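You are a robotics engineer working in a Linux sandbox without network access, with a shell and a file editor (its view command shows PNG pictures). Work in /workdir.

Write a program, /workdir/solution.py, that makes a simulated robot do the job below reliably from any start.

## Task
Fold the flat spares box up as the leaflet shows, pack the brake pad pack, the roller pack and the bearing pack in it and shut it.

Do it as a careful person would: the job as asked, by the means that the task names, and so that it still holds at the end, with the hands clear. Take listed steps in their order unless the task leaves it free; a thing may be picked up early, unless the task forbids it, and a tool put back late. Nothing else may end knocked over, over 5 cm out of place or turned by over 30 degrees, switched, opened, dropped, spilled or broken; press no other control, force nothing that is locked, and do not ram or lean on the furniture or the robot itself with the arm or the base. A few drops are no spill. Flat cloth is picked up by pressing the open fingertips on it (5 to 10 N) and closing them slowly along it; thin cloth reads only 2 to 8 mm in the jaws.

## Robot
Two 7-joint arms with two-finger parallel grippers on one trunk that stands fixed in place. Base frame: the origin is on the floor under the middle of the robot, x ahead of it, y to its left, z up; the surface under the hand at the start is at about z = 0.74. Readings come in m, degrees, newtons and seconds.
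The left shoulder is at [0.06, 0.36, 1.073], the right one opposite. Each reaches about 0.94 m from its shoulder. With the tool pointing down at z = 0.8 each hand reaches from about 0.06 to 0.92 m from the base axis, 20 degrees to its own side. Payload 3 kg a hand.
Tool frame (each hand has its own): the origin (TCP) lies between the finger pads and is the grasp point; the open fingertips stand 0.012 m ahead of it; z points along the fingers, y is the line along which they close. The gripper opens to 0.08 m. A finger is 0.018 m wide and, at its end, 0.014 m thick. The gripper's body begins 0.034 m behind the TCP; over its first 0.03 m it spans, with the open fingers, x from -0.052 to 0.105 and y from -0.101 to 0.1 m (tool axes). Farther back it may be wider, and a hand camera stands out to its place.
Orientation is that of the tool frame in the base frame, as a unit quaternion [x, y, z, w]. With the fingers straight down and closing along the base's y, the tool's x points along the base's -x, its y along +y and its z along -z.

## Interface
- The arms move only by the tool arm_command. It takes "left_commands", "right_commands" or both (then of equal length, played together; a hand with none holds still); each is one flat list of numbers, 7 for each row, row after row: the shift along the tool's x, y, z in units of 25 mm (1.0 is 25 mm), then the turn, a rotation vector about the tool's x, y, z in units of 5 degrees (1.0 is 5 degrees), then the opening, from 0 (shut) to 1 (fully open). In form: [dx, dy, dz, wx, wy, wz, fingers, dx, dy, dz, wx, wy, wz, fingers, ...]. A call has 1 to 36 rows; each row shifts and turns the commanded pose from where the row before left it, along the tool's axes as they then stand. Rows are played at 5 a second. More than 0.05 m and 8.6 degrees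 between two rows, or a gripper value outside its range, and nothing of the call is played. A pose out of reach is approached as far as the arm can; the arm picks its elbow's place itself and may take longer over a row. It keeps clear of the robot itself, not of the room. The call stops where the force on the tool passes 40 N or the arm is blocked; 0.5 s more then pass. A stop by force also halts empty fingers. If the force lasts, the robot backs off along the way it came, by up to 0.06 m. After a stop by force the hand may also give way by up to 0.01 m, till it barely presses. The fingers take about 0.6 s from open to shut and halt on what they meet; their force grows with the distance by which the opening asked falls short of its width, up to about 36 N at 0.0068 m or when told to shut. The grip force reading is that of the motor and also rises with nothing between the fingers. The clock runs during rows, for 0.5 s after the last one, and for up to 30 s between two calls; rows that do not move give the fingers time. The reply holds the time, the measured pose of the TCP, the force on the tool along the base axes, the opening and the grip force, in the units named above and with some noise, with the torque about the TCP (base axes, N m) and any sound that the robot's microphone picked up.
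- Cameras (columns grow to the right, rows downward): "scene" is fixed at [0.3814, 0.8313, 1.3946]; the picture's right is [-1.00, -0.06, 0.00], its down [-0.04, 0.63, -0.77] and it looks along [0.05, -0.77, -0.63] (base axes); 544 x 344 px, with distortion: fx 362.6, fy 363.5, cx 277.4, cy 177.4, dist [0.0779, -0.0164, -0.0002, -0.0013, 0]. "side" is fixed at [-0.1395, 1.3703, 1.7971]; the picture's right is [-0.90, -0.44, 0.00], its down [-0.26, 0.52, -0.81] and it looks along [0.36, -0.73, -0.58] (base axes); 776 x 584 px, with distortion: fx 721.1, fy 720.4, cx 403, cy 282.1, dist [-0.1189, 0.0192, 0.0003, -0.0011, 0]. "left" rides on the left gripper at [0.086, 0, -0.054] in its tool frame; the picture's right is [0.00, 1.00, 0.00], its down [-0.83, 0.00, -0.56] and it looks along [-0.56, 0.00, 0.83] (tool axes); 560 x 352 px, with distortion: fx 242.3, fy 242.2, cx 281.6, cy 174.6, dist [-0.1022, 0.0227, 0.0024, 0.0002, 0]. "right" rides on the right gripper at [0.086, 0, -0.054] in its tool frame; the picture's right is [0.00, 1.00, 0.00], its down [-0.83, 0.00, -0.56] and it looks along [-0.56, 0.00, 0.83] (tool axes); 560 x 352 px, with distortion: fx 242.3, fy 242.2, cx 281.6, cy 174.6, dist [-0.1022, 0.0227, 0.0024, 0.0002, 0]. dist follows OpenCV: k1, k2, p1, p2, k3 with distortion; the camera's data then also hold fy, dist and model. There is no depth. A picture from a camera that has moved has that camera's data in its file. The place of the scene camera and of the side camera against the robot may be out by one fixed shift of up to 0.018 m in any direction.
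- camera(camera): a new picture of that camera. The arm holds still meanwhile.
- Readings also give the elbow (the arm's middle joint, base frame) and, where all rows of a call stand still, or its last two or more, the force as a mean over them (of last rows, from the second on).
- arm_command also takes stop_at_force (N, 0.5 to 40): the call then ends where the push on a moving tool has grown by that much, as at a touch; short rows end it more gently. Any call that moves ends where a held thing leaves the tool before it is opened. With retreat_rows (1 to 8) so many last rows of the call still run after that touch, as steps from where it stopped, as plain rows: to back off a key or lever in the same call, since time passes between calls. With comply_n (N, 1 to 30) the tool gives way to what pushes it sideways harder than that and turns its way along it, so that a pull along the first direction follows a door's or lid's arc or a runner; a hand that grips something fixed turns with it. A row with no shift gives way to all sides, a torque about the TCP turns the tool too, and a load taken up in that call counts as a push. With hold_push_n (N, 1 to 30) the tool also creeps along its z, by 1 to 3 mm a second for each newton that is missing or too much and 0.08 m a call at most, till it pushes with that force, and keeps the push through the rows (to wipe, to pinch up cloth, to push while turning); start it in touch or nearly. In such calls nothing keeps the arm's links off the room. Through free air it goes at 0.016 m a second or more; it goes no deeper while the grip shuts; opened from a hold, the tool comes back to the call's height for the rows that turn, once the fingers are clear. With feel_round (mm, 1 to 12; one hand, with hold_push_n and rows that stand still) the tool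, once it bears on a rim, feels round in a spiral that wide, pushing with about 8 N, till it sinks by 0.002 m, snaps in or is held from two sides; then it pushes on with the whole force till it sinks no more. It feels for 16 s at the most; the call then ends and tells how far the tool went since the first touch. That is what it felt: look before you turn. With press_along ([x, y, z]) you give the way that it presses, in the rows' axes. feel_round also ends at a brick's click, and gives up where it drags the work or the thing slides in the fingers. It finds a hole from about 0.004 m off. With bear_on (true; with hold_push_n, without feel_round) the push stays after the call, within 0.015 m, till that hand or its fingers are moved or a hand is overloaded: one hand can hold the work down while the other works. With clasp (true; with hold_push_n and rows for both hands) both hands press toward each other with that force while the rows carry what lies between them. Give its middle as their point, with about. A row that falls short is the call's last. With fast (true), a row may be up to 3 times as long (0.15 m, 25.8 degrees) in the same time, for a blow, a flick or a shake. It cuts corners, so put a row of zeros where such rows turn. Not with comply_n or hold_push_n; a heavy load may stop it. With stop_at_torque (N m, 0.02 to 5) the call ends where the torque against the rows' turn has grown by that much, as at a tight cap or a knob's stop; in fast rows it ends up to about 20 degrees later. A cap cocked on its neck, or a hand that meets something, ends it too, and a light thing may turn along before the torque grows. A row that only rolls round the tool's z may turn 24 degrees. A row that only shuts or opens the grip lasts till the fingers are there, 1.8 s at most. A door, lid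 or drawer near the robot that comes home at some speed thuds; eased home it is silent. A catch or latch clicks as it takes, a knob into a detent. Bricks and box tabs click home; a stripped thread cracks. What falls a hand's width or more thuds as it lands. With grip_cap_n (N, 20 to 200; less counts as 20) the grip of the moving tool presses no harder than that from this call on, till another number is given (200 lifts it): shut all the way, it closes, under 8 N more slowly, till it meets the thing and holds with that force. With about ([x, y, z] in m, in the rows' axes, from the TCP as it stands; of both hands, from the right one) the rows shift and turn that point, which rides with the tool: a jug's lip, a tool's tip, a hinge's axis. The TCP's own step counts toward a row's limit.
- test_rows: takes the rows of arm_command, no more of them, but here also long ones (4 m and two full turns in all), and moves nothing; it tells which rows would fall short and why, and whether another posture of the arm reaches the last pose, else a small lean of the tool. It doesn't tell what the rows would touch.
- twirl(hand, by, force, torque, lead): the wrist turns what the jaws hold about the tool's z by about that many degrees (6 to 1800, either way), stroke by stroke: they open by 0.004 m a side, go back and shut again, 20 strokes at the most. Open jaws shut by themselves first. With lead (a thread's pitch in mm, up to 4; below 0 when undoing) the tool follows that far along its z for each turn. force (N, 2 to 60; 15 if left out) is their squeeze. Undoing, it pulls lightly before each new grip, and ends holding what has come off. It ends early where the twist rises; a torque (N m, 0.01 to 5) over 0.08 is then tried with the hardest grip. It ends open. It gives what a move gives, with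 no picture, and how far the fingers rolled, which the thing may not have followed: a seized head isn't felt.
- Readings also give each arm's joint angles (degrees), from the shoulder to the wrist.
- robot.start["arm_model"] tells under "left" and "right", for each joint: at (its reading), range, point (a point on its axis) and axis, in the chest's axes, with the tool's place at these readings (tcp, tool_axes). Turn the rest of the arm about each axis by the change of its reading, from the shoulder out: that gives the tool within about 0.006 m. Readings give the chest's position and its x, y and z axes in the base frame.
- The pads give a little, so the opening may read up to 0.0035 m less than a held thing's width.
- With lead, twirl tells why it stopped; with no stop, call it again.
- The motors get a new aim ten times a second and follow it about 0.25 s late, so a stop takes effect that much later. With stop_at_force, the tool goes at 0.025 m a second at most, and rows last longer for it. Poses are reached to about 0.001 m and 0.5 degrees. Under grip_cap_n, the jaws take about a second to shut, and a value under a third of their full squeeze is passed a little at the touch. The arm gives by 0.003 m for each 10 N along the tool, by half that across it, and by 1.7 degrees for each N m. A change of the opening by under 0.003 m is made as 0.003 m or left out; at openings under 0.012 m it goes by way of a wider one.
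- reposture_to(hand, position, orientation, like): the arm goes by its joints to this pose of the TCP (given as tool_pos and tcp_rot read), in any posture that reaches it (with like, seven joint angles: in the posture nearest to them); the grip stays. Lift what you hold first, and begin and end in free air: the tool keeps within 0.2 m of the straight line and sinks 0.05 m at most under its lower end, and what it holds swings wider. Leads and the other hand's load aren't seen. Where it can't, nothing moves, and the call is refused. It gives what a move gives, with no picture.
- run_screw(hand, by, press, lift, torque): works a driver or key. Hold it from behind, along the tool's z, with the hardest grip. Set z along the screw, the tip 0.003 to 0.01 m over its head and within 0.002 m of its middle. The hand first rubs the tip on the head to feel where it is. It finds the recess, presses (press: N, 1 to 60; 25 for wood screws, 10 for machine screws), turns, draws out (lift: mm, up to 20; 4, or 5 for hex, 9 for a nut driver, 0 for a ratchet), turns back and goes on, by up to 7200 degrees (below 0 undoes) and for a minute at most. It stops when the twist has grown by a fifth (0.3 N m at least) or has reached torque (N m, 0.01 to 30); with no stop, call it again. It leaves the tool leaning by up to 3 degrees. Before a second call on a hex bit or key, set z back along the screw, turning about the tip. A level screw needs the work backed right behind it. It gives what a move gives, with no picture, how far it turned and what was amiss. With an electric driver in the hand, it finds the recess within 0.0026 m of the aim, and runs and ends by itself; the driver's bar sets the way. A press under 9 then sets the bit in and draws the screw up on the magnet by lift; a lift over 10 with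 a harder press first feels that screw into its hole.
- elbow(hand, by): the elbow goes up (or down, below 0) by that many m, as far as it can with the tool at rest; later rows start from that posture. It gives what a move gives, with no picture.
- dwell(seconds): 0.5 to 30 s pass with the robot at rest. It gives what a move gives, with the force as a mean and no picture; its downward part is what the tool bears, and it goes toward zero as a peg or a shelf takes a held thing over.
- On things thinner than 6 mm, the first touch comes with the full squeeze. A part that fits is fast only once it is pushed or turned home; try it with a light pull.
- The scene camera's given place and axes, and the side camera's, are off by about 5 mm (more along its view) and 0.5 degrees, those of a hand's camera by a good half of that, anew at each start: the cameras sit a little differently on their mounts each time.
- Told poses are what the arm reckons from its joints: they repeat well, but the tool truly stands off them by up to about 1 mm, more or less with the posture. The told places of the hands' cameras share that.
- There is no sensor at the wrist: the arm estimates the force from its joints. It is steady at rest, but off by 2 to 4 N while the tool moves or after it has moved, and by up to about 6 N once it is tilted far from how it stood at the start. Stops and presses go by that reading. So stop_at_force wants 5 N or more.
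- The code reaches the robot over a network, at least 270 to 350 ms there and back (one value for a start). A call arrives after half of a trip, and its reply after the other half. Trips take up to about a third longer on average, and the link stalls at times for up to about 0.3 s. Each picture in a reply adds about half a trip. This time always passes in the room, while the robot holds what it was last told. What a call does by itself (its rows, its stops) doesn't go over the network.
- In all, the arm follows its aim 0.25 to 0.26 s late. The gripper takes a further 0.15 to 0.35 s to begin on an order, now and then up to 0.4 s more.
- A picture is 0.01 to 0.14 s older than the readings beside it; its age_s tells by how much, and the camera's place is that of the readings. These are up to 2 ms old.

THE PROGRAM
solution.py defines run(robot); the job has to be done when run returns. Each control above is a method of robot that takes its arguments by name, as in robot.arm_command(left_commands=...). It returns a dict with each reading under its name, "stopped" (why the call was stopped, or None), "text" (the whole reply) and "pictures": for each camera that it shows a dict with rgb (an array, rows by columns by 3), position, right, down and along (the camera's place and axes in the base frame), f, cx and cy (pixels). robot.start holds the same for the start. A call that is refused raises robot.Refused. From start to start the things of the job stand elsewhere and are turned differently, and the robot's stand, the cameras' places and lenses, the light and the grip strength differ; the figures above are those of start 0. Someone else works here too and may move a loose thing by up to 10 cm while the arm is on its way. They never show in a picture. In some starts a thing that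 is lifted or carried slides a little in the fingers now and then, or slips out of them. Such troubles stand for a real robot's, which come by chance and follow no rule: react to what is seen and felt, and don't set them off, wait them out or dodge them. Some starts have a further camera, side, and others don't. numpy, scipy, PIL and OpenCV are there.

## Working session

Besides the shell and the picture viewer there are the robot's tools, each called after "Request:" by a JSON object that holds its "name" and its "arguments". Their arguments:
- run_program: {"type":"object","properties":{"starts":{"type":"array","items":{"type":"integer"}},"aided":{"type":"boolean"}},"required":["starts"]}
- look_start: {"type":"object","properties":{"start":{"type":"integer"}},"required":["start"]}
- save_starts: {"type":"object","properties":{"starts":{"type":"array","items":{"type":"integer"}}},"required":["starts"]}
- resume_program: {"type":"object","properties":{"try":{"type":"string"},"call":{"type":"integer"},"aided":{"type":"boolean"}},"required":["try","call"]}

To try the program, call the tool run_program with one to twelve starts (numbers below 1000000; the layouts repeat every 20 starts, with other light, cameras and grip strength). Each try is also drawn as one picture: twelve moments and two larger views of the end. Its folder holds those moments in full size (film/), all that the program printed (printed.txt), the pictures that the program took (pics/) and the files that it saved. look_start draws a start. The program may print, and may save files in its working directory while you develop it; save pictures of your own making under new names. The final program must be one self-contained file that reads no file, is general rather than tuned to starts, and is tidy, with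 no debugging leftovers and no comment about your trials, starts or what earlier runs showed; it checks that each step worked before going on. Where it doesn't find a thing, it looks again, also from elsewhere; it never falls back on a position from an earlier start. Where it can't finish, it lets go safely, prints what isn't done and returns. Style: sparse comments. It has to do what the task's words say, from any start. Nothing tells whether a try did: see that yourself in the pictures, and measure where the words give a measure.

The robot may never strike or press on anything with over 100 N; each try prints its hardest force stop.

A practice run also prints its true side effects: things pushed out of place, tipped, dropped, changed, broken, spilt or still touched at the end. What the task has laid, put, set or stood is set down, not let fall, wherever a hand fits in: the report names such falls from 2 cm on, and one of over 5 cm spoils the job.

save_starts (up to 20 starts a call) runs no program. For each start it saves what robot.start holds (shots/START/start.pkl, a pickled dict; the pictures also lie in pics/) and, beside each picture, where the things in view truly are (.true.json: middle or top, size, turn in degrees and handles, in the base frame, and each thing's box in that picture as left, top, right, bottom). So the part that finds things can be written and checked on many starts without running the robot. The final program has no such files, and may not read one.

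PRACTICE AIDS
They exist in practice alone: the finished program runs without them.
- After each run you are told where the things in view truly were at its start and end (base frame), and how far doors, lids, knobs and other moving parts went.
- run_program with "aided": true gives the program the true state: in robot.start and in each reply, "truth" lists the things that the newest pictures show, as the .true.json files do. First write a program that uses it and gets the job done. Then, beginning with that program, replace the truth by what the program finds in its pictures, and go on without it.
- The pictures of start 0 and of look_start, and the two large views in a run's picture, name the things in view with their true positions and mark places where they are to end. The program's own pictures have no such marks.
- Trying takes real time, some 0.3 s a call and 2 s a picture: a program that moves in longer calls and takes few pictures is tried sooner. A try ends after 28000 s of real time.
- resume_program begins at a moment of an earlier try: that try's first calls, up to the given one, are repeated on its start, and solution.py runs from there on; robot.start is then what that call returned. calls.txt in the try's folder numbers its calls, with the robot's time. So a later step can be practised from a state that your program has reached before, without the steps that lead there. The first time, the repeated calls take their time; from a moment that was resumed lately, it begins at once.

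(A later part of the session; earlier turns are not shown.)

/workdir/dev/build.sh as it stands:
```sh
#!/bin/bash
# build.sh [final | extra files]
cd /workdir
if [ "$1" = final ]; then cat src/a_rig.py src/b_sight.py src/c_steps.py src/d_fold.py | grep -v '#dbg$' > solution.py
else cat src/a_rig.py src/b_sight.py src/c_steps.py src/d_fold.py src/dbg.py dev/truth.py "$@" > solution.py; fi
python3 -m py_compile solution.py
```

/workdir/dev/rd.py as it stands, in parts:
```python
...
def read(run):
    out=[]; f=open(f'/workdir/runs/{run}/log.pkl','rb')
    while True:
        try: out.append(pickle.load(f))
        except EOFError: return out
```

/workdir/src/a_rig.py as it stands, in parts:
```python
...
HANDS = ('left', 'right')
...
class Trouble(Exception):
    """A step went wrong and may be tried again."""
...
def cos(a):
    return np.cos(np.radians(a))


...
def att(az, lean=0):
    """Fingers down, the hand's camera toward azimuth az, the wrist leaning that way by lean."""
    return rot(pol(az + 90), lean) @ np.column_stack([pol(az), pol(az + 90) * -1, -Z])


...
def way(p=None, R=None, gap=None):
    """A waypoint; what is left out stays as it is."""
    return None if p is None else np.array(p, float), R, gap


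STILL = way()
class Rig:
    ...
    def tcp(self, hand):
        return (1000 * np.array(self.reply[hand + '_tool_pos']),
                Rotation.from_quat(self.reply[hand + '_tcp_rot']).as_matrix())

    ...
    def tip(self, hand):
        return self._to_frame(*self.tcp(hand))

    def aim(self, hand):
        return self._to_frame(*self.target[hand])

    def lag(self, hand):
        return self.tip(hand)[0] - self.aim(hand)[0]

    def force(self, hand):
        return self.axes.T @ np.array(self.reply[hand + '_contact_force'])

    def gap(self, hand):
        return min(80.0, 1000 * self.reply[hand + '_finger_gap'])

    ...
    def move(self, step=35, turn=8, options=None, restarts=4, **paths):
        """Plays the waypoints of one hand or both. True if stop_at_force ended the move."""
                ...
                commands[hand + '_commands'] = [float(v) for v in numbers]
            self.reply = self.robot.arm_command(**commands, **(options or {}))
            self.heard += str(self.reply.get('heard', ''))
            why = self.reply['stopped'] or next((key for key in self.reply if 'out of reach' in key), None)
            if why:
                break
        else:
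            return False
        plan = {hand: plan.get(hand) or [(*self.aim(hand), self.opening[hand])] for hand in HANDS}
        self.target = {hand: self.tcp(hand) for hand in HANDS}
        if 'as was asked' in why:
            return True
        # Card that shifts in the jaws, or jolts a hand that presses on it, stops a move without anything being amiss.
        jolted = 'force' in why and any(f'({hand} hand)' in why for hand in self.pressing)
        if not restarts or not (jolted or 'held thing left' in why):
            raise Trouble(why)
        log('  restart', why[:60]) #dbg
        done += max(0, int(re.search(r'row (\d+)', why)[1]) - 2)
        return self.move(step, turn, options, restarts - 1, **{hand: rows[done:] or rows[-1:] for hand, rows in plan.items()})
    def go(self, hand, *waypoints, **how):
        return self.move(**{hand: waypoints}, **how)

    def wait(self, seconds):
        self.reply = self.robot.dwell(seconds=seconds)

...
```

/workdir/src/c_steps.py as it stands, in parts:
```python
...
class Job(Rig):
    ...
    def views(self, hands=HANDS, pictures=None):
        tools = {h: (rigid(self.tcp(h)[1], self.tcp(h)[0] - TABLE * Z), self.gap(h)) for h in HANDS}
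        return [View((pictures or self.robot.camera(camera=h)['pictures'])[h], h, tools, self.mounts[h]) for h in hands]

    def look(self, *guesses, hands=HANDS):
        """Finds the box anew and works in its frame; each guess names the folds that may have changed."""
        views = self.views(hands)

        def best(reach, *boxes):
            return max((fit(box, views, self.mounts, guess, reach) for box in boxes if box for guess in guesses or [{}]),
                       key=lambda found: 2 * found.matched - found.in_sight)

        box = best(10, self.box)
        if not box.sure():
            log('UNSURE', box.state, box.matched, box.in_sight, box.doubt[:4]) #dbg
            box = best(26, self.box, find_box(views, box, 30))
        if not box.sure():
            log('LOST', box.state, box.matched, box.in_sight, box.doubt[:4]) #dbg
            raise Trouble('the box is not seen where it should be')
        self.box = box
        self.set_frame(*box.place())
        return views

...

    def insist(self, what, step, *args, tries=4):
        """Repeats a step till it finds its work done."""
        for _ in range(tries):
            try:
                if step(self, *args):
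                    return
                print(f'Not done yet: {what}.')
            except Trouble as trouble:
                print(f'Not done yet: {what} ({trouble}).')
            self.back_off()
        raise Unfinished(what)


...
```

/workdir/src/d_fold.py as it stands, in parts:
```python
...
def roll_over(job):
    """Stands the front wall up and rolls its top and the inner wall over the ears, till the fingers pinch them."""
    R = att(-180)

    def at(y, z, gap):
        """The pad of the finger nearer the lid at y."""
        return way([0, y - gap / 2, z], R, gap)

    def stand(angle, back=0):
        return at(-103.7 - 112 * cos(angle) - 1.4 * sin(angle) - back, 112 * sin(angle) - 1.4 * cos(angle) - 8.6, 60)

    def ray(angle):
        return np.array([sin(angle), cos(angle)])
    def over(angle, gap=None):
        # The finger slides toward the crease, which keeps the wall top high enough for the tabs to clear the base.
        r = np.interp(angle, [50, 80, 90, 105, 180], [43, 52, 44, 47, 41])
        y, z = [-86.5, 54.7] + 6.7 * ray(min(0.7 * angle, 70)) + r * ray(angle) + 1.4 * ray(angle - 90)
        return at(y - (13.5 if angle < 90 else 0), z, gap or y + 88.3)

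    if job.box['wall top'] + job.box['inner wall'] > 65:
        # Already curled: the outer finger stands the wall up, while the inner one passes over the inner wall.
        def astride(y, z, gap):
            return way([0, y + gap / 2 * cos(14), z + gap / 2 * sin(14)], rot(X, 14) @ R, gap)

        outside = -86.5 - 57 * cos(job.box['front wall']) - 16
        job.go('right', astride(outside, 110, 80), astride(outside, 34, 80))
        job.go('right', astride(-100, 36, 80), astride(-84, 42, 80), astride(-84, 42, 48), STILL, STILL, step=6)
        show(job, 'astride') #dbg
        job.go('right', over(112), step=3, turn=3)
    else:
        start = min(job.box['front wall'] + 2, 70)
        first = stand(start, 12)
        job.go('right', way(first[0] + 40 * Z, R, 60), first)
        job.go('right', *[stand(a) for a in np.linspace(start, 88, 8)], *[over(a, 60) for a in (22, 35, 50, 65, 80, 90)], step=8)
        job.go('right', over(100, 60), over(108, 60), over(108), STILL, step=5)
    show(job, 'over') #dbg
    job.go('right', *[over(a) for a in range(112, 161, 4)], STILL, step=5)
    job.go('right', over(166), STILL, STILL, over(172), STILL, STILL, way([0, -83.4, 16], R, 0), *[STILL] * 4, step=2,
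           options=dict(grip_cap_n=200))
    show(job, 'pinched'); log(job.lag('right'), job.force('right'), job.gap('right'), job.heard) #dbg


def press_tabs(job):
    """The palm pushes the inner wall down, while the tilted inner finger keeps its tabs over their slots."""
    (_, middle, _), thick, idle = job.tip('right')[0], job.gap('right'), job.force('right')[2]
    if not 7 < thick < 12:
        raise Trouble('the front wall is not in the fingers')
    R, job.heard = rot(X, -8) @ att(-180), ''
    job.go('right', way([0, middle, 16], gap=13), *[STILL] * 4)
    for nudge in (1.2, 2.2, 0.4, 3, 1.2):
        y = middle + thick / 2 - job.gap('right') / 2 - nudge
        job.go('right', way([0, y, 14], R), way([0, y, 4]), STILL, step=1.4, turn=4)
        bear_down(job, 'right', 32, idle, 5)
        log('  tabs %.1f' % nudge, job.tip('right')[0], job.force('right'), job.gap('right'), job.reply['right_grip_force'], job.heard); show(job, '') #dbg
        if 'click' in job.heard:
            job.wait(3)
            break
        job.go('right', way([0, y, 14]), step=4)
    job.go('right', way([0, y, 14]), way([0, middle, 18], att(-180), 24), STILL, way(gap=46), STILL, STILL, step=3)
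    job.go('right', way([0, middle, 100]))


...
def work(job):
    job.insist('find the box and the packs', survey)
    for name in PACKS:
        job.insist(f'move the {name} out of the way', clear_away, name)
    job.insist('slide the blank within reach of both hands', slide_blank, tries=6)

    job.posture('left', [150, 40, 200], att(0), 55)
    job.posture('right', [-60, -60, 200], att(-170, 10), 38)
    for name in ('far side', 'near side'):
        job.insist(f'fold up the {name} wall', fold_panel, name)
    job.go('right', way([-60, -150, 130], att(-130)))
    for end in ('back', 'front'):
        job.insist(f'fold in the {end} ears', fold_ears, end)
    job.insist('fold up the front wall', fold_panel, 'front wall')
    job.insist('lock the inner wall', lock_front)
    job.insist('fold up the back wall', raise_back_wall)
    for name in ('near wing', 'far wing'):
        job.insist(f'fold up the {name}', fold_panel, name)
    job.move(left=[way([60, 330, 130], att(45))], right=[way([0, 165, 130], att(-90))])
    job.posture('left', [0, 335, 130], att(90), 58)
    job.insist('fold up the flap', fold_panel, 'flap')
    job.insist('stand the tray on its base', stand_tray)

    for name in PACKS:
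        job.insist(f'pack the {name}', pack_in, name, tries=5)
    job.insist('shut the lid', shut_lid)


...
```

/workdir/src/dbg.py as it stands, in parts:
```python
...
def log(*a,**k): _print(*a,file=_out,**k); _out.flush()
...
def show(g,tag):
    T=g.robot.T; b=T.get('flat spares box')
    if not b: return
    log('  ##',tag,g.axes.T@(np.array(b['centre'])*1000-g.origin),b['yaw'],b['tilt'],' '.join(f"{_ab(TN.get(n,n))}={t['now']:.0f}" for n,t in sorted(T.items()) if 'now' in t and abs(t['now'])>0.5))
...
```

```bash
cd /workdir; for s in 0 12 2 18 11 13; do echo "-- $s"; sed -n '/== fold up the far side/,/== fold up the flap/p' runs/074_start$s/trace.txt | awk '/== fold up/{p=1} /== fold in|== lock|== fold up the back/{p=0} p' | grep -v "  ##\|press\|REFUSED" | sed 's/LOOK.*\] //; s/== fold up the //' | cut -c1-70 | tr '\n' '|' | sed 's/  */ /g; s/|\(far\|near\|front\|flap\)/\n\1/g'; echo; done
```

```text
-- 0
far side wall c74 t144 53 37|fs 0+0 fbe 0+0 ffe 0+3| lift left lev -0.0 z 0.7 edge -0.9 give 5.1 push 8.9| top r -1.8 [14.5 3.9 4. ]|fs 11-1| bend [ 5.1 -0.6 8.2] [ 9. 6.8 20.5]|fs 92-2 fbe -34-0 ffe -35+1
near side wall c102 t203 52 25|ns 0-0 nbe 0+2 nfe 0+0| lift right lev 0.6 z 1.2 edge -0.9 give 3.8 push 8.6| top r -6.2 [-0.6 1.8 -2.5]|ns 6-1|>> Not done yet: fold up the near side wall.|ns 6-0 nbe 0+1 nfe 0+0| lift right lev 0.3 z 0.7 edge -0.6 give 4.4 push 8.2| top r -3.3 [-11.4 -2.1 1.5]|ns 14-1| bend [-5. 0.9 7. ] [-16. -5.2 19.8]|ns 93-1 nbe -38-0 nfe -38+0
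front wall c193 t420 23 28|fw 0+1| lift right lev 0.5 z 1.5 edge -1.9 give 3.5 push 10.0| top r -2.0 [-3.2 -9.8 0. ]| lift right lev 0.5 z 1.0 edge 0.3 give 2.8 push 7.3| top r -3.6 [-1.3 -3.5 0.5]|fw 11-1| bend [-0.3 -0.3 0.6] [-1.9 -0.3 -1.3]|fw 40+3
near wing c275 t601 60 27|ffe 90-8 nfe 90-7 nw 0-0| lift right lev 0.2 z 0.8 edge -1.1 give 5.9 push 10.4| top r -2.3 [-17.3 -0.3 2.4]|ffe 90-8 nfe 90-7 nw 10-1| bend [-2.3 1. 0.6] [-3. 3.6 -1.2]|ffe 90-8 nfe 90-7 nw 90-1
far wing c304 t663 65 33|ffe 90-8 nfe 90-7 fw 0-0| lift left lev -0.1 z 1.5 edge -1.3 give 3.4 push 9.4| top r -0.6 [12.8 3.3 6.1]|ffe 90-8 nfe 90-7 fw 12-1| bend [0.6 1. 1.9] [-1. 2.7 2.8]|ffe 90-8 nfe 90-7 fw 89-1
flap c337 t733 36 44|
-- 12
far side wall c75 t135 54 37|fs 0+1 fbe 0+1 ffe 0+2| lift left lev -0.1 z 1.4 edge -0.7 give 3.4 push 9.2| top r -1.0 [12. -0.2 2.3]|fs 12-0| bend [ 5.3 -0.4 8.2] [ 9.6 4.2 19.2]|fs 92-1 fbe -33-0 ffe -35+0
near side wall c103 t193 53 28|ns 0+1 nbe 0+1 nfe 0+0| lift right lev 0.3 z 1.1 edge -1.7 give 2.9 push 8.3| top r -5.5 [ 0.5 -0.1 0.3]|ns 6+0|>> Not done yet: fold up the near side wall.|ns 6+0 nbe 0+2 nfe 0+1| lift right lev 0.3 z 1.3 edge -2.3 give 5.4 push 8.8| top r -3.5 [-11.3 -2.6 5. ]|ns 17-1| bend [-5.9 -0.1 7. ] [-12.7 -4.8 20.7]|ns 93-1 nbe -37-0 nfe -37+0
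front wall c195 t404 45 29|nfe 80-5 fw 0+1| lift right lev 0.3 z 1.0 edge -1.0 give 5.4 push 7.7| top r -2.0 [ 0.2 -12. 2.3]| lift right lev 0.3 z 0.9 edge 0.0 give 4.7 push 7.1| top r -4.5 [-0.8 -1.1 -0.1]|nfe 80-4 fw -0+1|>> Not done yet: fold up the front wall.|nfe 80-6 fw -0+1| lift right lev 0.4 z 0.7 edge -0.6 give 3.8 push 8.2| top r -1.7 [ 0. -9.7 2.2]| lift right lev 0.4 z 0.3 edge 0.2 give 3.9 push 8.7| top r -3.9 [ 1.4 -7.8 3.3]|nbe 92+4 nfe 80-6 fw 10+0| bend [-0.9 -0.4 0.1] [ 1.1 -3.7 2.6]|nbe 92+4 fw 41+3
near wing c304 t633 59 28|ffe 90-7 nfe 90-7 nw 0+2| lift right lev 0.6 z 1.5 edge -2.1 give 4.9 push 10.2| top r -2.1 [-17.9 -3.5 5.5]|ffe 90-7 nfe 90-7 nw 10-0| bend [-1.3 0.1 1.3] [-4.2 0.2 3.9]|ffe 90-7 nfe 90-7 nw 91-1
far wing c332 t691 65 32|ffe 90-7 nfe 90-7 fw 0+0| lift left lev 0.0 z 0.6 edge -1.1 give 3.7 push 8.2| top r -0.5 [15.8 4.1 3.4]|ffe 90-7 nfe 90-7 fw 12-1| bend [ 1.3 -0.3 0.7] [2. 2.1 3.3]|ffe 90-7 nfe 90-7 fw 90-0
flap c363 t756 35 44|
-- 2
far side wall c59 t105 54 35|fs 0+0 fbe 0+1 ffe 0+2| lift left lev 0.6 z 2.4 edge -0.2 give 5.1 push 8.8| top r -0.9 [15.9 0.5 5.4]|fs 12-0| bend [ 5.8 -0.5 8.7] [ 9.1 2. 16.2]|fs 92-0 fbe -33-1 ffe -34+2
near side wall c87 t162 54 31|ns 0+0 nbe 0+0 nfe 0+2| lift right lev 0.1 z 0.9 edge -0.9 give 4.9 push 8.6| top r -2.7 [-15.7 -2.5 3.2]|ns 11+0| bend [-6.6 1.4 6.2] [-13.9 -2.8 18.1]|ns 94-1 nbe -38-0 nfe -38+1
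front wall c155 t333 52 32|fw 0+2| lift right lev 0.5 z 1.1 edge -1.0 give 5.6 push 7.1| top r -1.7 [ 1.8 -8.8 1.3]| lift right lev 0.5 z 1.0 edge 0.3 give 4.2 push 6.6| top r -3.5 [ 0.8 -4.2 1.8]|fw 10+0| bend [-0.8 -0.6 0.3] [ 1.3 -2.2 0. ]|fw 45+3
near wing c232 t505 59 28|ffe 90-7 nfe 90-6 nw 0+1| lift right lev 0.2 z 1.2 edge -2.2 give 5.5 push 9.3| top r -2.2 [-16.7 -1.4 5.3]|ffe 90-7 nfe 90-6 nw 12-0| bend [-2.6 1.3 0.7] [-2.7 -0.4 1.7]|ffe 90-7 nfe 90-6 nw 91-0
far wing c262 t567 66 33|ffe 90-7 nfe 90-6 fw 0+1| lift left lev 0.4 z 2.1 edge 0.0 give 3.5 push 10.5| top r -0.2 [16.8 1.7 4.6]|ffe 90-7 nfe 90-6 fw 12-0| bend [ 0.7 -0.3 1.3] [5.8 2.4 1.5]|ffe 90-7 nfe 90-6 fw 90-0
flap c293 t633 56 45|
-- 18
far side wall c58 t112 56 36|fs 0+1 fbe 0+0 ffe 0+3| lift left lev 0.4 z 1.9 edge -1.2 give 4.6 push 9.1| top r -0.8 [13.1 2.4 3.6]|fs 9-0| bend [5. 0.2 8.9] [ 6.6 2.9 19.8]|fs 92-1 fbe -34-1 ffe -34+1
near side wall c86 t172 55 31|ns 0-1 nbe 0+2 nfe 0+1| lift right lev 0.7 z 1.6 edge -2.1 give 4.0 push 8.6| top r -2.0 [-17.3 -1.7 3.2]|ns 10-1| bend [-5.3 1.9 6.8] [-16.4 -3.1 19.8]|ns 93-1 nbe -38-1 nfe -38+1
front wall c156 t348 54 30|fw 0+2| lift right lev 0.6 z 1.6 edge -1.9 give 2.9 push 7.6| top r -0.9 [-1.6 -9.2 0.9]| lift right lev 0.6 z 1.4 edge 0.0 give 3.5 push 7.2| top r -4.8 [-2.5 -2.4 -1. ]|fw -0+1|>> Not done yet: fold up the front wall.|fw -0+2| lift right lev 0.7 z 1.8 edge -2.1 give 2.9 push 6.7| top r -1.1 [-1.7 -9.6 -0.6]| lift right lev 0.7 z 1.1 edge 0.2 give 3.7 push 8.3| top r -3.4 [-1.1 -5.1 0.1]|fw 10+3 wt 2-4| bend [ 0.6 -0.6 0.3] [-2.1 -3. 1.4]|nbe 91+4 fw 39+5 wt 5-6
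near wing c266 t588 59 28|ffe 90-7 nfe 90-7 nw 0+1| lift right lev 0.7 z 1.2 edge -2.5 give 4.6 push 9.5| top r -1.9 [-22.7 -2.8 5.2]|ffe 90-7 nfe 90-7 nw 10-0| bend [-1.5 -0.2 0.6] [-5.2 -0.3 2.6]|ffe 90-7 nfe 90-7 nw 91-0
far wing c295 t649 65 32|ffe 90-7 nfe 90-7 fw 0+1| lift left lev 0.5 z 1.8 edge -0.9 give 4.8 push 10.6| top r -0.4 [16.3 1.7 5.8]|ffe 90-7 nfe 90-7 fw 13-1| bend [1. 0. 3.1] [3.2 0.5 3.3]|ffe 90-7 nfe 90-7 fw 89+0
flap c327 t719 56 45|
-- 11
far side wall c73 t135 55 35|fs 0-0 fbe 0-0 ffe 0+3| lift left lev 0.4 z 1.9 edge -1.0 give 4.9 push 9.4| top r -0.7 [15.8 -0.7 4.5]|fs 12-0| bend [ 5.1 -0.3 9.2] [ 8.6 3.3 19.4]|fs 92-0 fbe -33-0 ffe -33+2
near side wall c101 t193 55 33|ns 0+1 nbe 0-0 nfe 0+0| lift right lev 0.4 z 1.2 edge -2.2 give 3.8 push 8.5| top r -2.0 [-16.8 -2.6 7.5]|ns 11-0| bend [-5.5 0.3 6.3] [-17.1 -6.2 18.1]|ns 94-1 nbe -39-1 nfe -39+1
front wall c170 t367 52 31|nfe 82-5 fw 0+2| lift right lev 0.5 z 1.3 edge -0.9 give 4.6 push 8.4| top r -1.7 [-1. -9.2 3.6]| lift right lev 0.5 z 1.7 edge 0.2 give 5.8 push 7.3| top r -6.3 [ 0.3 -3.4 2.4]|nfe 82-5 fw 8+4 wt 7-8| bend [-0.4 -0.4 -1.2] [ 1.8 -2.1 2.3]|fw 41+6 wt 10-10
near wing c341 t725 58 28|ffe 90-7 nfe 90-6 wt 77+11 iw 102-9 nw 0+0| lift right lev 0.4 z 0.7 edge -1.8 give 5.6 push 8.9| top r -2.9 [-18.5 -2.5 6.9]|ffe 90-7 nfe 90-6 wt 77+11 iw 102-9 nw 10+0| bend [-2.2 0.3 0.3] [-2.9 0.4 2. ]|ffe 90-7 nfe 90-6 wt 77+10 iw 102-9 nw 92-0
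far wing c371 t789 65 33|ffe 90-7 nfe 90-6 wt 77+10 iw 102-9 fw 0+1| lift left lev 0.2 z 1.8 edge -1.4 give 3.8 push 10.1| top r -0.2 [14.5 -0.3 4.6]|ffe 90-7 nfe 90-6 wt 77+10 iw 102-9 fw 12-1| bend [0.8 0.3 1.4] [ 2.2 -0.6 2.2]|ffe 90-7 nfe 90-6 wt 77+10 iw 102-9 fw 90-0
flap c402 t856 55 45|
-- 13
far side wall c74 t135 55 36|fs 0+0 fbe 0-0 ffe 0+3| lift left lev 0.0 z 1.2 edge -1.5 give 2.8 push 8.6| top r -1.0 [9.9 1.9 2.7]|fs 10-0| bend [4.6 0.3 8.6] [ 7.7 3.7 19. ]|fs 92-1 fbe -34-1 ffe -35+1
near side wall c101 t191 54 30|ns 0+1 nbe 0+2 nfe 0+1| lift right lev -0.1 z 0.9 edge -2.0 give 4.0 push 9.0| top r -7.3 [-0.9 -0.5 1.2]|ns 8+0| bend [-5.1 1.7 6.9] [-13.2 -6.1 22. ]|ns 93-1 nbe -38-0 nfe -38+1
front wall c174 t368 57 29|fw 0+2| lift right lev 0.0 z 0.6 edge -1.8 give 4.3 push 7.8| top r -1.1 [-1. -9.6 2. ]| lift right lev 0.0 z 0.5 edge 0.6 give 5.1 push 6.7| top r -4.0 [-0.4 -5.5 1.7]|fw 10+0| bend [-0.3 -1.2 -0.2] [-0.4 -2.7 0.7]|fw 11+5 wt 6-7|>> Not done yet: fold up the front wall.|fw 11+3 wt 6-7| bend [-1. -1.6 -0.4] [-0.7 -3. 1.8]|fw 42+7 wt 9-10|
```

```bash
cd /workdir; python3 - <<'E'
s=open('src/a_rig.py').read()
old=s[s.index("        plan = {hand: plan.get(hand) or"):s.index("        if 'as was asked' in why:")]
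s=s.replace(old,"""        holding = {hand: [way(*self.aim(hand))] for hand in self.pressing - plan.keys()}
        self.target = {hand: self.tcp(hand) for hand in HANDS}
        if holding and restarts:
            self.move(4, turn, None, restarts - 1, **holding)
""")
s=s.replace("""    def wait(self, seconds):""","""    def settle(self):
        \"\"\"Takes up the small, lasting offset between where the free hands were sent and where they stand.\"\"\"
        for hand in set(HANDS) - self.pressing:
            self.target[hand] = 0.3 * self.target[hand][0] + 0.7 * self.tcp(hand)[0], self.target[hand][1]

    def wait(self, seconds):""")
open('src/a_rig.py','w').write(s)
s=open('src/c_steps.py').read()
s=s.replace("""        views = self.views(hands)

        def best""","""        views = self.views(hands)
        self.settle()

        def best""").replace("*args, tries=4):","*args, tries=6):")
open('src/c_steps.py','w').write(s)
s=open('src/d_fold.py').read()
s=s.replace(", tries=6)",")").replace(", tries=5)",")")
s=s.replace("""        r = np.interp(angle, [50, 80, 90, 105, 180], [43, 52, 44, 47, 41])""","""        r = np.interp(angle, [50, 80, 90, 105, 150, 180], [43, 52, 44, 47, 45, 38])""")
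s=s.replace("gap or y + 88.3)","gap or y - outside)").replace("""    R = att(-180)

    def at(y, z, gap):""","""    R, outside = att(-180), -87.4

    def at(y, z, gap):""")
s=s.replace("""        outside = -86.5 - 57 * cos(job.box['front wall']) - 16
        job.go('right', astride(outside, 110, 80), astride(outside, 34, 80))
        job.go('right', astride(-100, 36, 80), astride(-84, 42, 80), astride(-84, 42, 48), STILL, STILL, step=6)
""","""        before = -86.5 - 57 * cos(job.box['front wall']) - 16
        job.go('right', astride(before, 110, 80), astride(before, 34, 80))
        job.settle()
        job.go('right', astride(-100, 38, 80), astride(-87, 42, 80), astride(-87, 42, 48), STILL, STILL, step=6)
""")
s=s.replace("""        job.go('right', way(first[0] + 40 * Z, R, 60), first)
""","""        job.go('right', way(first[0] + 40 * Z, R, 60), first, STILL)
        job.settle()
""")
a=s.index("    job.go('right', *[over(a) for a in range(112, 161, 4)], STILL, step=5)"); b=s.index("def press_tabs")
s=s[:a]+"""    for _ in range(4):
        if not job.go('right', *[over(a) for a in range(112, 161, 4)], STILL, step=5, options=dict(stop_at_force=22)):
            break
        # The inner wall wedges on the ears unless the front wall stands right against them.
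        log('  wedged', job.tip('right')[0], job.force('right'), job.gap('right')) #dbg
        outside += 1
        job.go('right', over(130), over(115), over(105), STILL, STILL, step=4)
    else:
        raise Trouble('the inner wall is wedged on the ears')
    job.go('right', over(166), STILL, STILL, over(172), STILL, STILL, step=2)
    for _ in range(3):
        job.go('right', way([0, -83.4, 19.5], R, 0), *[STILL] * 4, step=0.7, options=dict(grip_cap_n=200))
        show(job, 'pinched'); log(job.lag('right'), job.force('right'), job.gap('right'), job.heard) #dbg
        if 7 < job.gap('right') < 10.5:
            return
        job.go('right', way(gap=20), STILL, STILL, way([0, -77.5, 13]), way([0, -80.3, 15], gap=14), STILL, step=2)
    raise Trouble('the inner wall does not come up to the ears')


"""+s[b:]
s=s.replace("""    if not 7 < thick < 12:
        raise Trouble('the front wall is not in the fingers')
""","")
s=s.replace("job.go('right', way([0, middle, 16], gap=13), *[STILL] * 4)","job.go('right', way([0, middle, 19], gap=13), *[STILL] * 4)")
open('src/d_fold.py','w').write(s)
E
dev/build.sh; sed -n '/^def roll_over/,/^LOCKED/p' src/d_fold.py | tail -48
```

```text
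        show(job, 'astride') #dbg
        job.go('right', over(112), step=3, turn=3)
    else:
        start = min(job.box['front wall'] + 2, 70)
        first = stand(start, 12)
        job.go('right', way(first[0] + 40 * Z, R, 60), first, STILL)
        job.settle()
        job.go('right', *[stand(a) for a in np.linspace(start, 88, 8)], *[over(a, 60) for a in (22, 35, 50, 65, 80, 90)], step=8)
        job.go('right', over(100, 60), over(108, 60), over(108), STILL, step=5)
    show(job, 'over') #dbg
    for _ in range(4):
        if not job.go('right', *[over(a) for a in range(112, 161, 4)], STILL, step=5, options=dict(stop_at_force=22)):
            break
        # The inner wall wedges on the ears unless the front wall stands right against them.
        log('  wedged', job.tip('right')[0], job.force('right'), job.gap('right')) #dbg
        outside += 1
        job.go('right', over(130), over(115), over(105), STILL, STILL, step=4)
    else:
        raise Trouble('the inner wall is wedged on the ears')
    job.go('right', over(166), STILL, STILL, over(172), STILL, STILL, step=2)
    for _ in range(3):
        job.go('right', way([0, -83.4, 19.5], R, 0), *[STILL] * 4, step=0.7, options=dict(grip_cap_n=200))
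        show(job, 'pinched'); log(job.lag('right'), job.force('right'), job.gap('right'), job.heard) #dbg
        if 7 < job.gap('right') < 10.5:
            return
        job.go('right', way(gap=20), STILL, STILL, way([0, -77.5, 13]), way([0, -80.3, 15], gap=14), STILL, step=2)
    raise Trouble('the inner wall does not come up to the ears')


def press_tabs(job):
    """The palm pushes the inner wall down, while the tilted inner finger keeps its tabs over their slots."""
    (_, middle, _), thick, idle = job.tip('right')[0], job.gap('right'), job.force('right')[2]
    R, job.heard = rot(X, -8) @ att(-180), ''
    job.go('right', way([0, middle, 19], gap=13), *[STILL] * 4)
    for nudge in (1.2, 2.2, 0.4, 3, 1.2):
        y = middle + thick / 2 - job.gap('right') / 2 - nudge
        job.go('right', way([0, y, 14], R), way([0, y, 4]), STILL, step=1.4, turn=4)
        bear_down(job, 'right', 32, idle, 5)
        log('  tabs %.1f' % nudge, job.tip('right')[0], job.force('right'), job.gap('right'), job.reply['right_grip_force'], job.heard); show(job, '') #dbg
        if 'click' in job.heard:
            job.wait(3)
            break
        job.go('right', way([0, y, 14]), step=4)
    job.go('right', way([0, y, 14]), way([0, middle, 18], att(-180), 24), STILL, way(gap=46), STILL, STILL, step=3)
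    job.go('right', way([0, middle, 100]))


LOCKED = {'wall top': 88, 'inner wall': 91, 'front wall': 90}
```

```bash
cd /workdir && ls && wc -l src/*.py solution.py && cat dev/build.sh && ls runs | tail -5
```

```text
__pycache__
dev
pics
runs
shots
solution.py
src
start0
   236 src/a_rig.py
   489 src/b_sight.py
   303 src/c_steps.py
   476 src/d_fold.py
    45 src/dbg.py
  1565 solution.py
  3114 total
#!/bin/bash
# build.sh [final | extra files]
cd /workdir
if [ "$1" = final ]; then cat src/a_rig.py src/b_sight.py src/c_steps.py src/d_fold.py | grep -v '#dbg$' > solution.py
else cat src/a_rig.py src/b_sight.py src/c_steps.py src/d_fold.py src/dbg.py dev/truth.py "$@" > solution.py; fi
python3 -m py_compile solution.py
076_start0
077_start0
078_start0
079_start0
080_start0
```

```bash
cd /workdir && cat src/a_rig.py
```

```text
"""Folds the flat spares box, packs the three packs in it and shuts it.

Lengths are in mm and angles in degrees. Poses are those of the fingertips in a work frame that lies on the table,
mostly the box's own: origin in the middle of its base, y toward the lid, x toward the wall farther from the robot.
"""
import re
from collections import namedtuple

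import cv2
import numpy as np
from scipy.linalg import block_diag
from scipy.ndimage import gaussian_filter1d, maximum_filter1d
from scipy.optimize import least_squares
from scipy.spatial import ConvexHull
from scipy.spatial.transform import Rotation

X, Y, Z = np.eye(3)
HANDS = ('left', 'right')
OTHER = {'left': 'right', 'right': 'left'}
TABLE = 740.0
TIP = 12.0
CARD = 2.8


class Trouble(Exception):
    """A step went wrong and may be tried again."""


class Unfinished(Exception):
    """A step went wrong too often."""


def sin(a):
    return np.sin(np.radians(a))


def cos(a):
    return np.cos(np.radians(a))


def unit(v):
    return np.asarray(v, float) / np.linalg.norm(v)


def wrap(a, period=360):
    return (a + period / 2) % period - period / 2


def rot(axis, angle):
    return Rotation.from_rotvec(unit(axis) * np.radians(angle)).as_matrix()


def rotvec(R):
    return np.degrees(Rotation.from_matrix(R).as_rotvec())


def pol(az):
    return np.array([cos(az), sin(az), 0.0])


def rigid(R=np.eye(3), p=(0, 0, 0)):
    T = np.eye(4)
    T[:3, :3], T[:3, 3] = R, p
    return T


def att(az, lean=0):
    """Fingers down, the hand's camera toward azimuth az, the wrist leaning that way by lean."""
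    return rot(pol(az + 90), lean) @ np.column_stack([pol(az), pol(az + 90) * -1, -Z])


# ---------------------------------------------------------------- arms

SHOULDER = {'left': np.array([60, 360, 1073.0]), 'right': np.array([60, -360, 1073.0])}
LINKS = [(0, 0, 0), (0, 0, -90), (0, 316, 90), (82.5, 0, 90), (-82.5, 384, -90), (0, 0, 90), (88, 0, 90)]
JOINT_SIGN, JOINT_ZERO = np.array([1, 1, 1, -1, 1, -1, 1]), np.array([0, 0, 0, 0, 0, 180, 45])
SEEDS = [(0, 50, 50, 125, -60, 45, roll) for roll in (-45, -140, 50)]
JOINT_LO, JOINT_HI = np.array([-164, -99, -164, 6, -164, -33, -209]), np.array([164, 99, 164, 174, 164, 179, 119])


def link_frames(hand, q):
    T, frames = rigid(p=SHOULDER['right']), []
    for (a, d, twist), angle in zip(LINKS, JOINT_SIGN * np.asarray(q) + JOINT_ZERO):
        ct, st, c, s = cos(twist), sin(twist), cos(angle), sin(angle)
        T = T @ np.array([[c, -s, 0, a], [s * ct, c * ct, -st, -d * st], [s * st, c * st, ct, d * ct], [0, 0, 0, 1]])
        frames.append(T)
    frames.append(T @ rigid(rot(Z, 135), 207 * Z))
    mirror = np.diag([1, -1 if hand == 'left' else 1, 1, 1])
    return [mirror @ f @ mirror for f in frames]


def swivel(hand, q):
    """How far the elbow is swung outward from straight up."""
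    frames = link_frames(hand, q)
    wrist, elbow = unit(frames[4][:3, 3] - SHOULDER[hand]), frames[3][:3, 3] - SHOULDER[hand]
    up = unit(Z - wrist * wrist[2])
    return np.degrees(np.arctan2(elbow @ np.cross(up, wrist) * (1 if hand == 'left' else -1), elbow @ up))


def joints_for(hand, p, R, elbow, seeds):
    """Joint angles for a pose of the TCP, as far from their limits as can be found from these seeds."""
    def miss(q):
        T = link_frames(hand, q)[-1]
        return np.r_[(p - T[:3, 3]) / 5, rotvec(R @ T[:3, :3].T), 0.3 * wrap(elbow - swivel(hand, q))]

    found = []
    for q in np.array(seeds, float):
        for _ in range(30):
            e = miss(q)
            if np.abs(e).max() < 0.05:
                break
            J = np.column_stack([(e - miss(q + 0.01 * d)) / 0.01 for d in np.eye(7)])
            dq = np.linalg.solve(J.T @ J + 1e-4 * np.eye(7), J.T @ e)
            q = np.clip(q + dq * min(1, 20 / np.abs(dq).max()), JOINT_LO, JOINT_HI)
        found.append((min((q - JOINT_LO).min(), (JOINT_HI - q).min()) - 20 * np.abs(e).max(), tuple(q)))
    return list(max(found)[1])


def way(p=None, R=None, gap=None):
    """A waypoint; what is left out stays as it is."""
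    return None if p is None else np.array(p, float), R, gap


STILL = way()


class Rig:
    def __init__(self, robot):
        self.robot, self.reply, self.heard, self.pressing = robot, robot.start, '', set()
        self.origin, self.axes = TABLE * Z, np.eye(3)
        self.target = {h: self.tcp(h) for h in HANDS}
        self.opening = {h: self.gap(h) for h in HANDS}

    def set_frame(self, x=0.0, y=0.0, yaw=0.0):
        self.origin, self.axes = np.array([x, y, TABLE]), rot(Z, yaw)

    def tcp(self, hand):
        return (1000 * np.array(self.reply[hand + '_tool_pos']),
                Rotation.from_quat(self.reply[hand + '_tcp_rot']).as_matrix())

    def _to_frame(self, p, R):
        return self.axes.T @ (p + TIP * R[:, 2] - self.origin), self.axes.T @ R

    def _to_tcp(self, p, R):
        R = self.axes @ R
        return self.origin + self.axes @ p - TIP * R[:, 2], R

    def tip(self, hand):
        return self._to_frame(*self.tcp(hand))

    def aim(self, hand):
        return self._to_frame(*self.target[hand])

    def lag(self, hand):
        return self.tip(hand)[0] - self.aim(hand)[0]

    def force(self, hand):
        return self.axes.T @ np.array(self.reply[hand + '_contact_force'])

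    def gap(self, hand):
        return min(80.0, 1000 * self.reply[hand + '_finger_gap'])

    def _rows(self, hand, waypoints, step, turn):
        (p0, R0), gap, rows = self.aim(hand), self.opening[hand], []
        for p, R, g in waypoints:
            p, R, gap = p0 if p is None else p, R0 if R is None else R, gap if g is None else g
            w = rotvec(R0.T @ R)
            n = int(np.ceil(max(1, np.linalg.norm(p - p0) / step, np.linalg.norm(w) / turn) - 1e-6))
            rows += [(p0 + (p - p0) * k / n, R0 @ Rotation.from_rotvec(np.radians(w) * k / n).as_matrix(), gap)
                     for k in range(1, n + 1)]
            p0, R0 = p, R
        return rows

    def move(self, step=35, turn=8, options=None, restarts=4, **paths):
        """Plays the waypoints of one hand or both. True if stop_at_force ended the move."""
        plan = {hand: self._rows(hand, path, step, turn) for hand, path in paths.items()}
        total = max(map(len, plan.values()))
        for done in range(0, total, 36):
            commands = {}
            for hand, rows in plan.items():
                numbers = []
                for k in range(done, min(done + 36, total)):
                    p, R, self.opening[hand] = rows[min(k, len(rows) - 1)]
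                    (p0, R0), (p, R) = self.target[hand], self._to_tcp(p, R)
                    numbers += [*R0.T @ (p - p0) / 25, *rotvec(R0.T @ R) / 5, np.clip(self.opening[hand] / 80, 0, 1)]
                    self.target[hand] = p, R
                commands[hand + '_commands'] = [float(v) for v in numbers]
            self.reply = self.robot.arm_command(**commands, **(options or {}))
            self.heard += str(self.reply.get('heard', ''))
            why = self.reply['stopped'] or next((key for key in self.reply if 'out of reach' in key), None)
            if why:
                break
        else:
            return False
        holding = {hand: [way(*self.aim(hand))] for hand in self.pressing - plan.keys()}
        self.target = {hand: self.tcp(hand) for hand in HANDS}
        if holding and restarts:
            self.move(4, turn, None, restarts - 1, **holding)
        if 'as was asked' in why:
            return True
        # Card that shifts in the jaws, or jolts a hand that presses on it, stops a move without anything being amiss.
        jolted = 'force' in why and any(f'({hand} hand)' in why for hand in self.pressing)
        if not restarts or not (jolted or 'held thing left' in why):
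            raise Trouble(why)
        log('  restart', why[:60]) #dbg
        done += max(0, int(re.search(r'row (\d+)', why)[1]) - 2)
        return self.move(step, turn, options, restarts - 1, **{hand: rows[done:] or rows[-1:] for hand, rows in plan.items()})

    def go(self, hand, *waypoints, **how):
        return self.move(**{hand: waypoints}, **how)

    def settle(self):
        """Takes up the small, lasting offset between where the free hands were sent and where they stand."""
        for hand in set(HANDS) - self.pressing:
            self.target[hand] = 0.3 * self.target[hand][0] + 0.7 * self.tcp(hand)[0], self.target[hand][1]

    def wait(self, seconds):
        self.reply = self.robot.dwell(seconds=seconds)

    def posture(self, hand, p, R, elbow, seeds=SEEDS):
        """Goes to a pose in free air. True if it found a way to arrive with the elbow swung outward by elbow."""
        at, axes = self._to_tcp(np.array(p, float), R)
        try:
            self.reply = self.robot.reposture_to(
                hand=hand, position=[float(v) for v in at / 1000],
                orientation=[float(v) for v in Rotation.from_matrix(axes).as_quat()],
                like=[float(v) for v in joints_for(hand, at, axes, elbow, seeds)])
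        except self.robot.Refused:
            log('POSTURE REFUSED', hand, p, elbow) #dbg
            self.go(hand, way(p, R))
            return False
        self.target[hand] = self.tcp(hand)
        if self.reply['stopped']:
            self.target = {h: self.tcp(h) for h in HANDS}
            raise Trouble(self.reply['stopped'])
        return True
```

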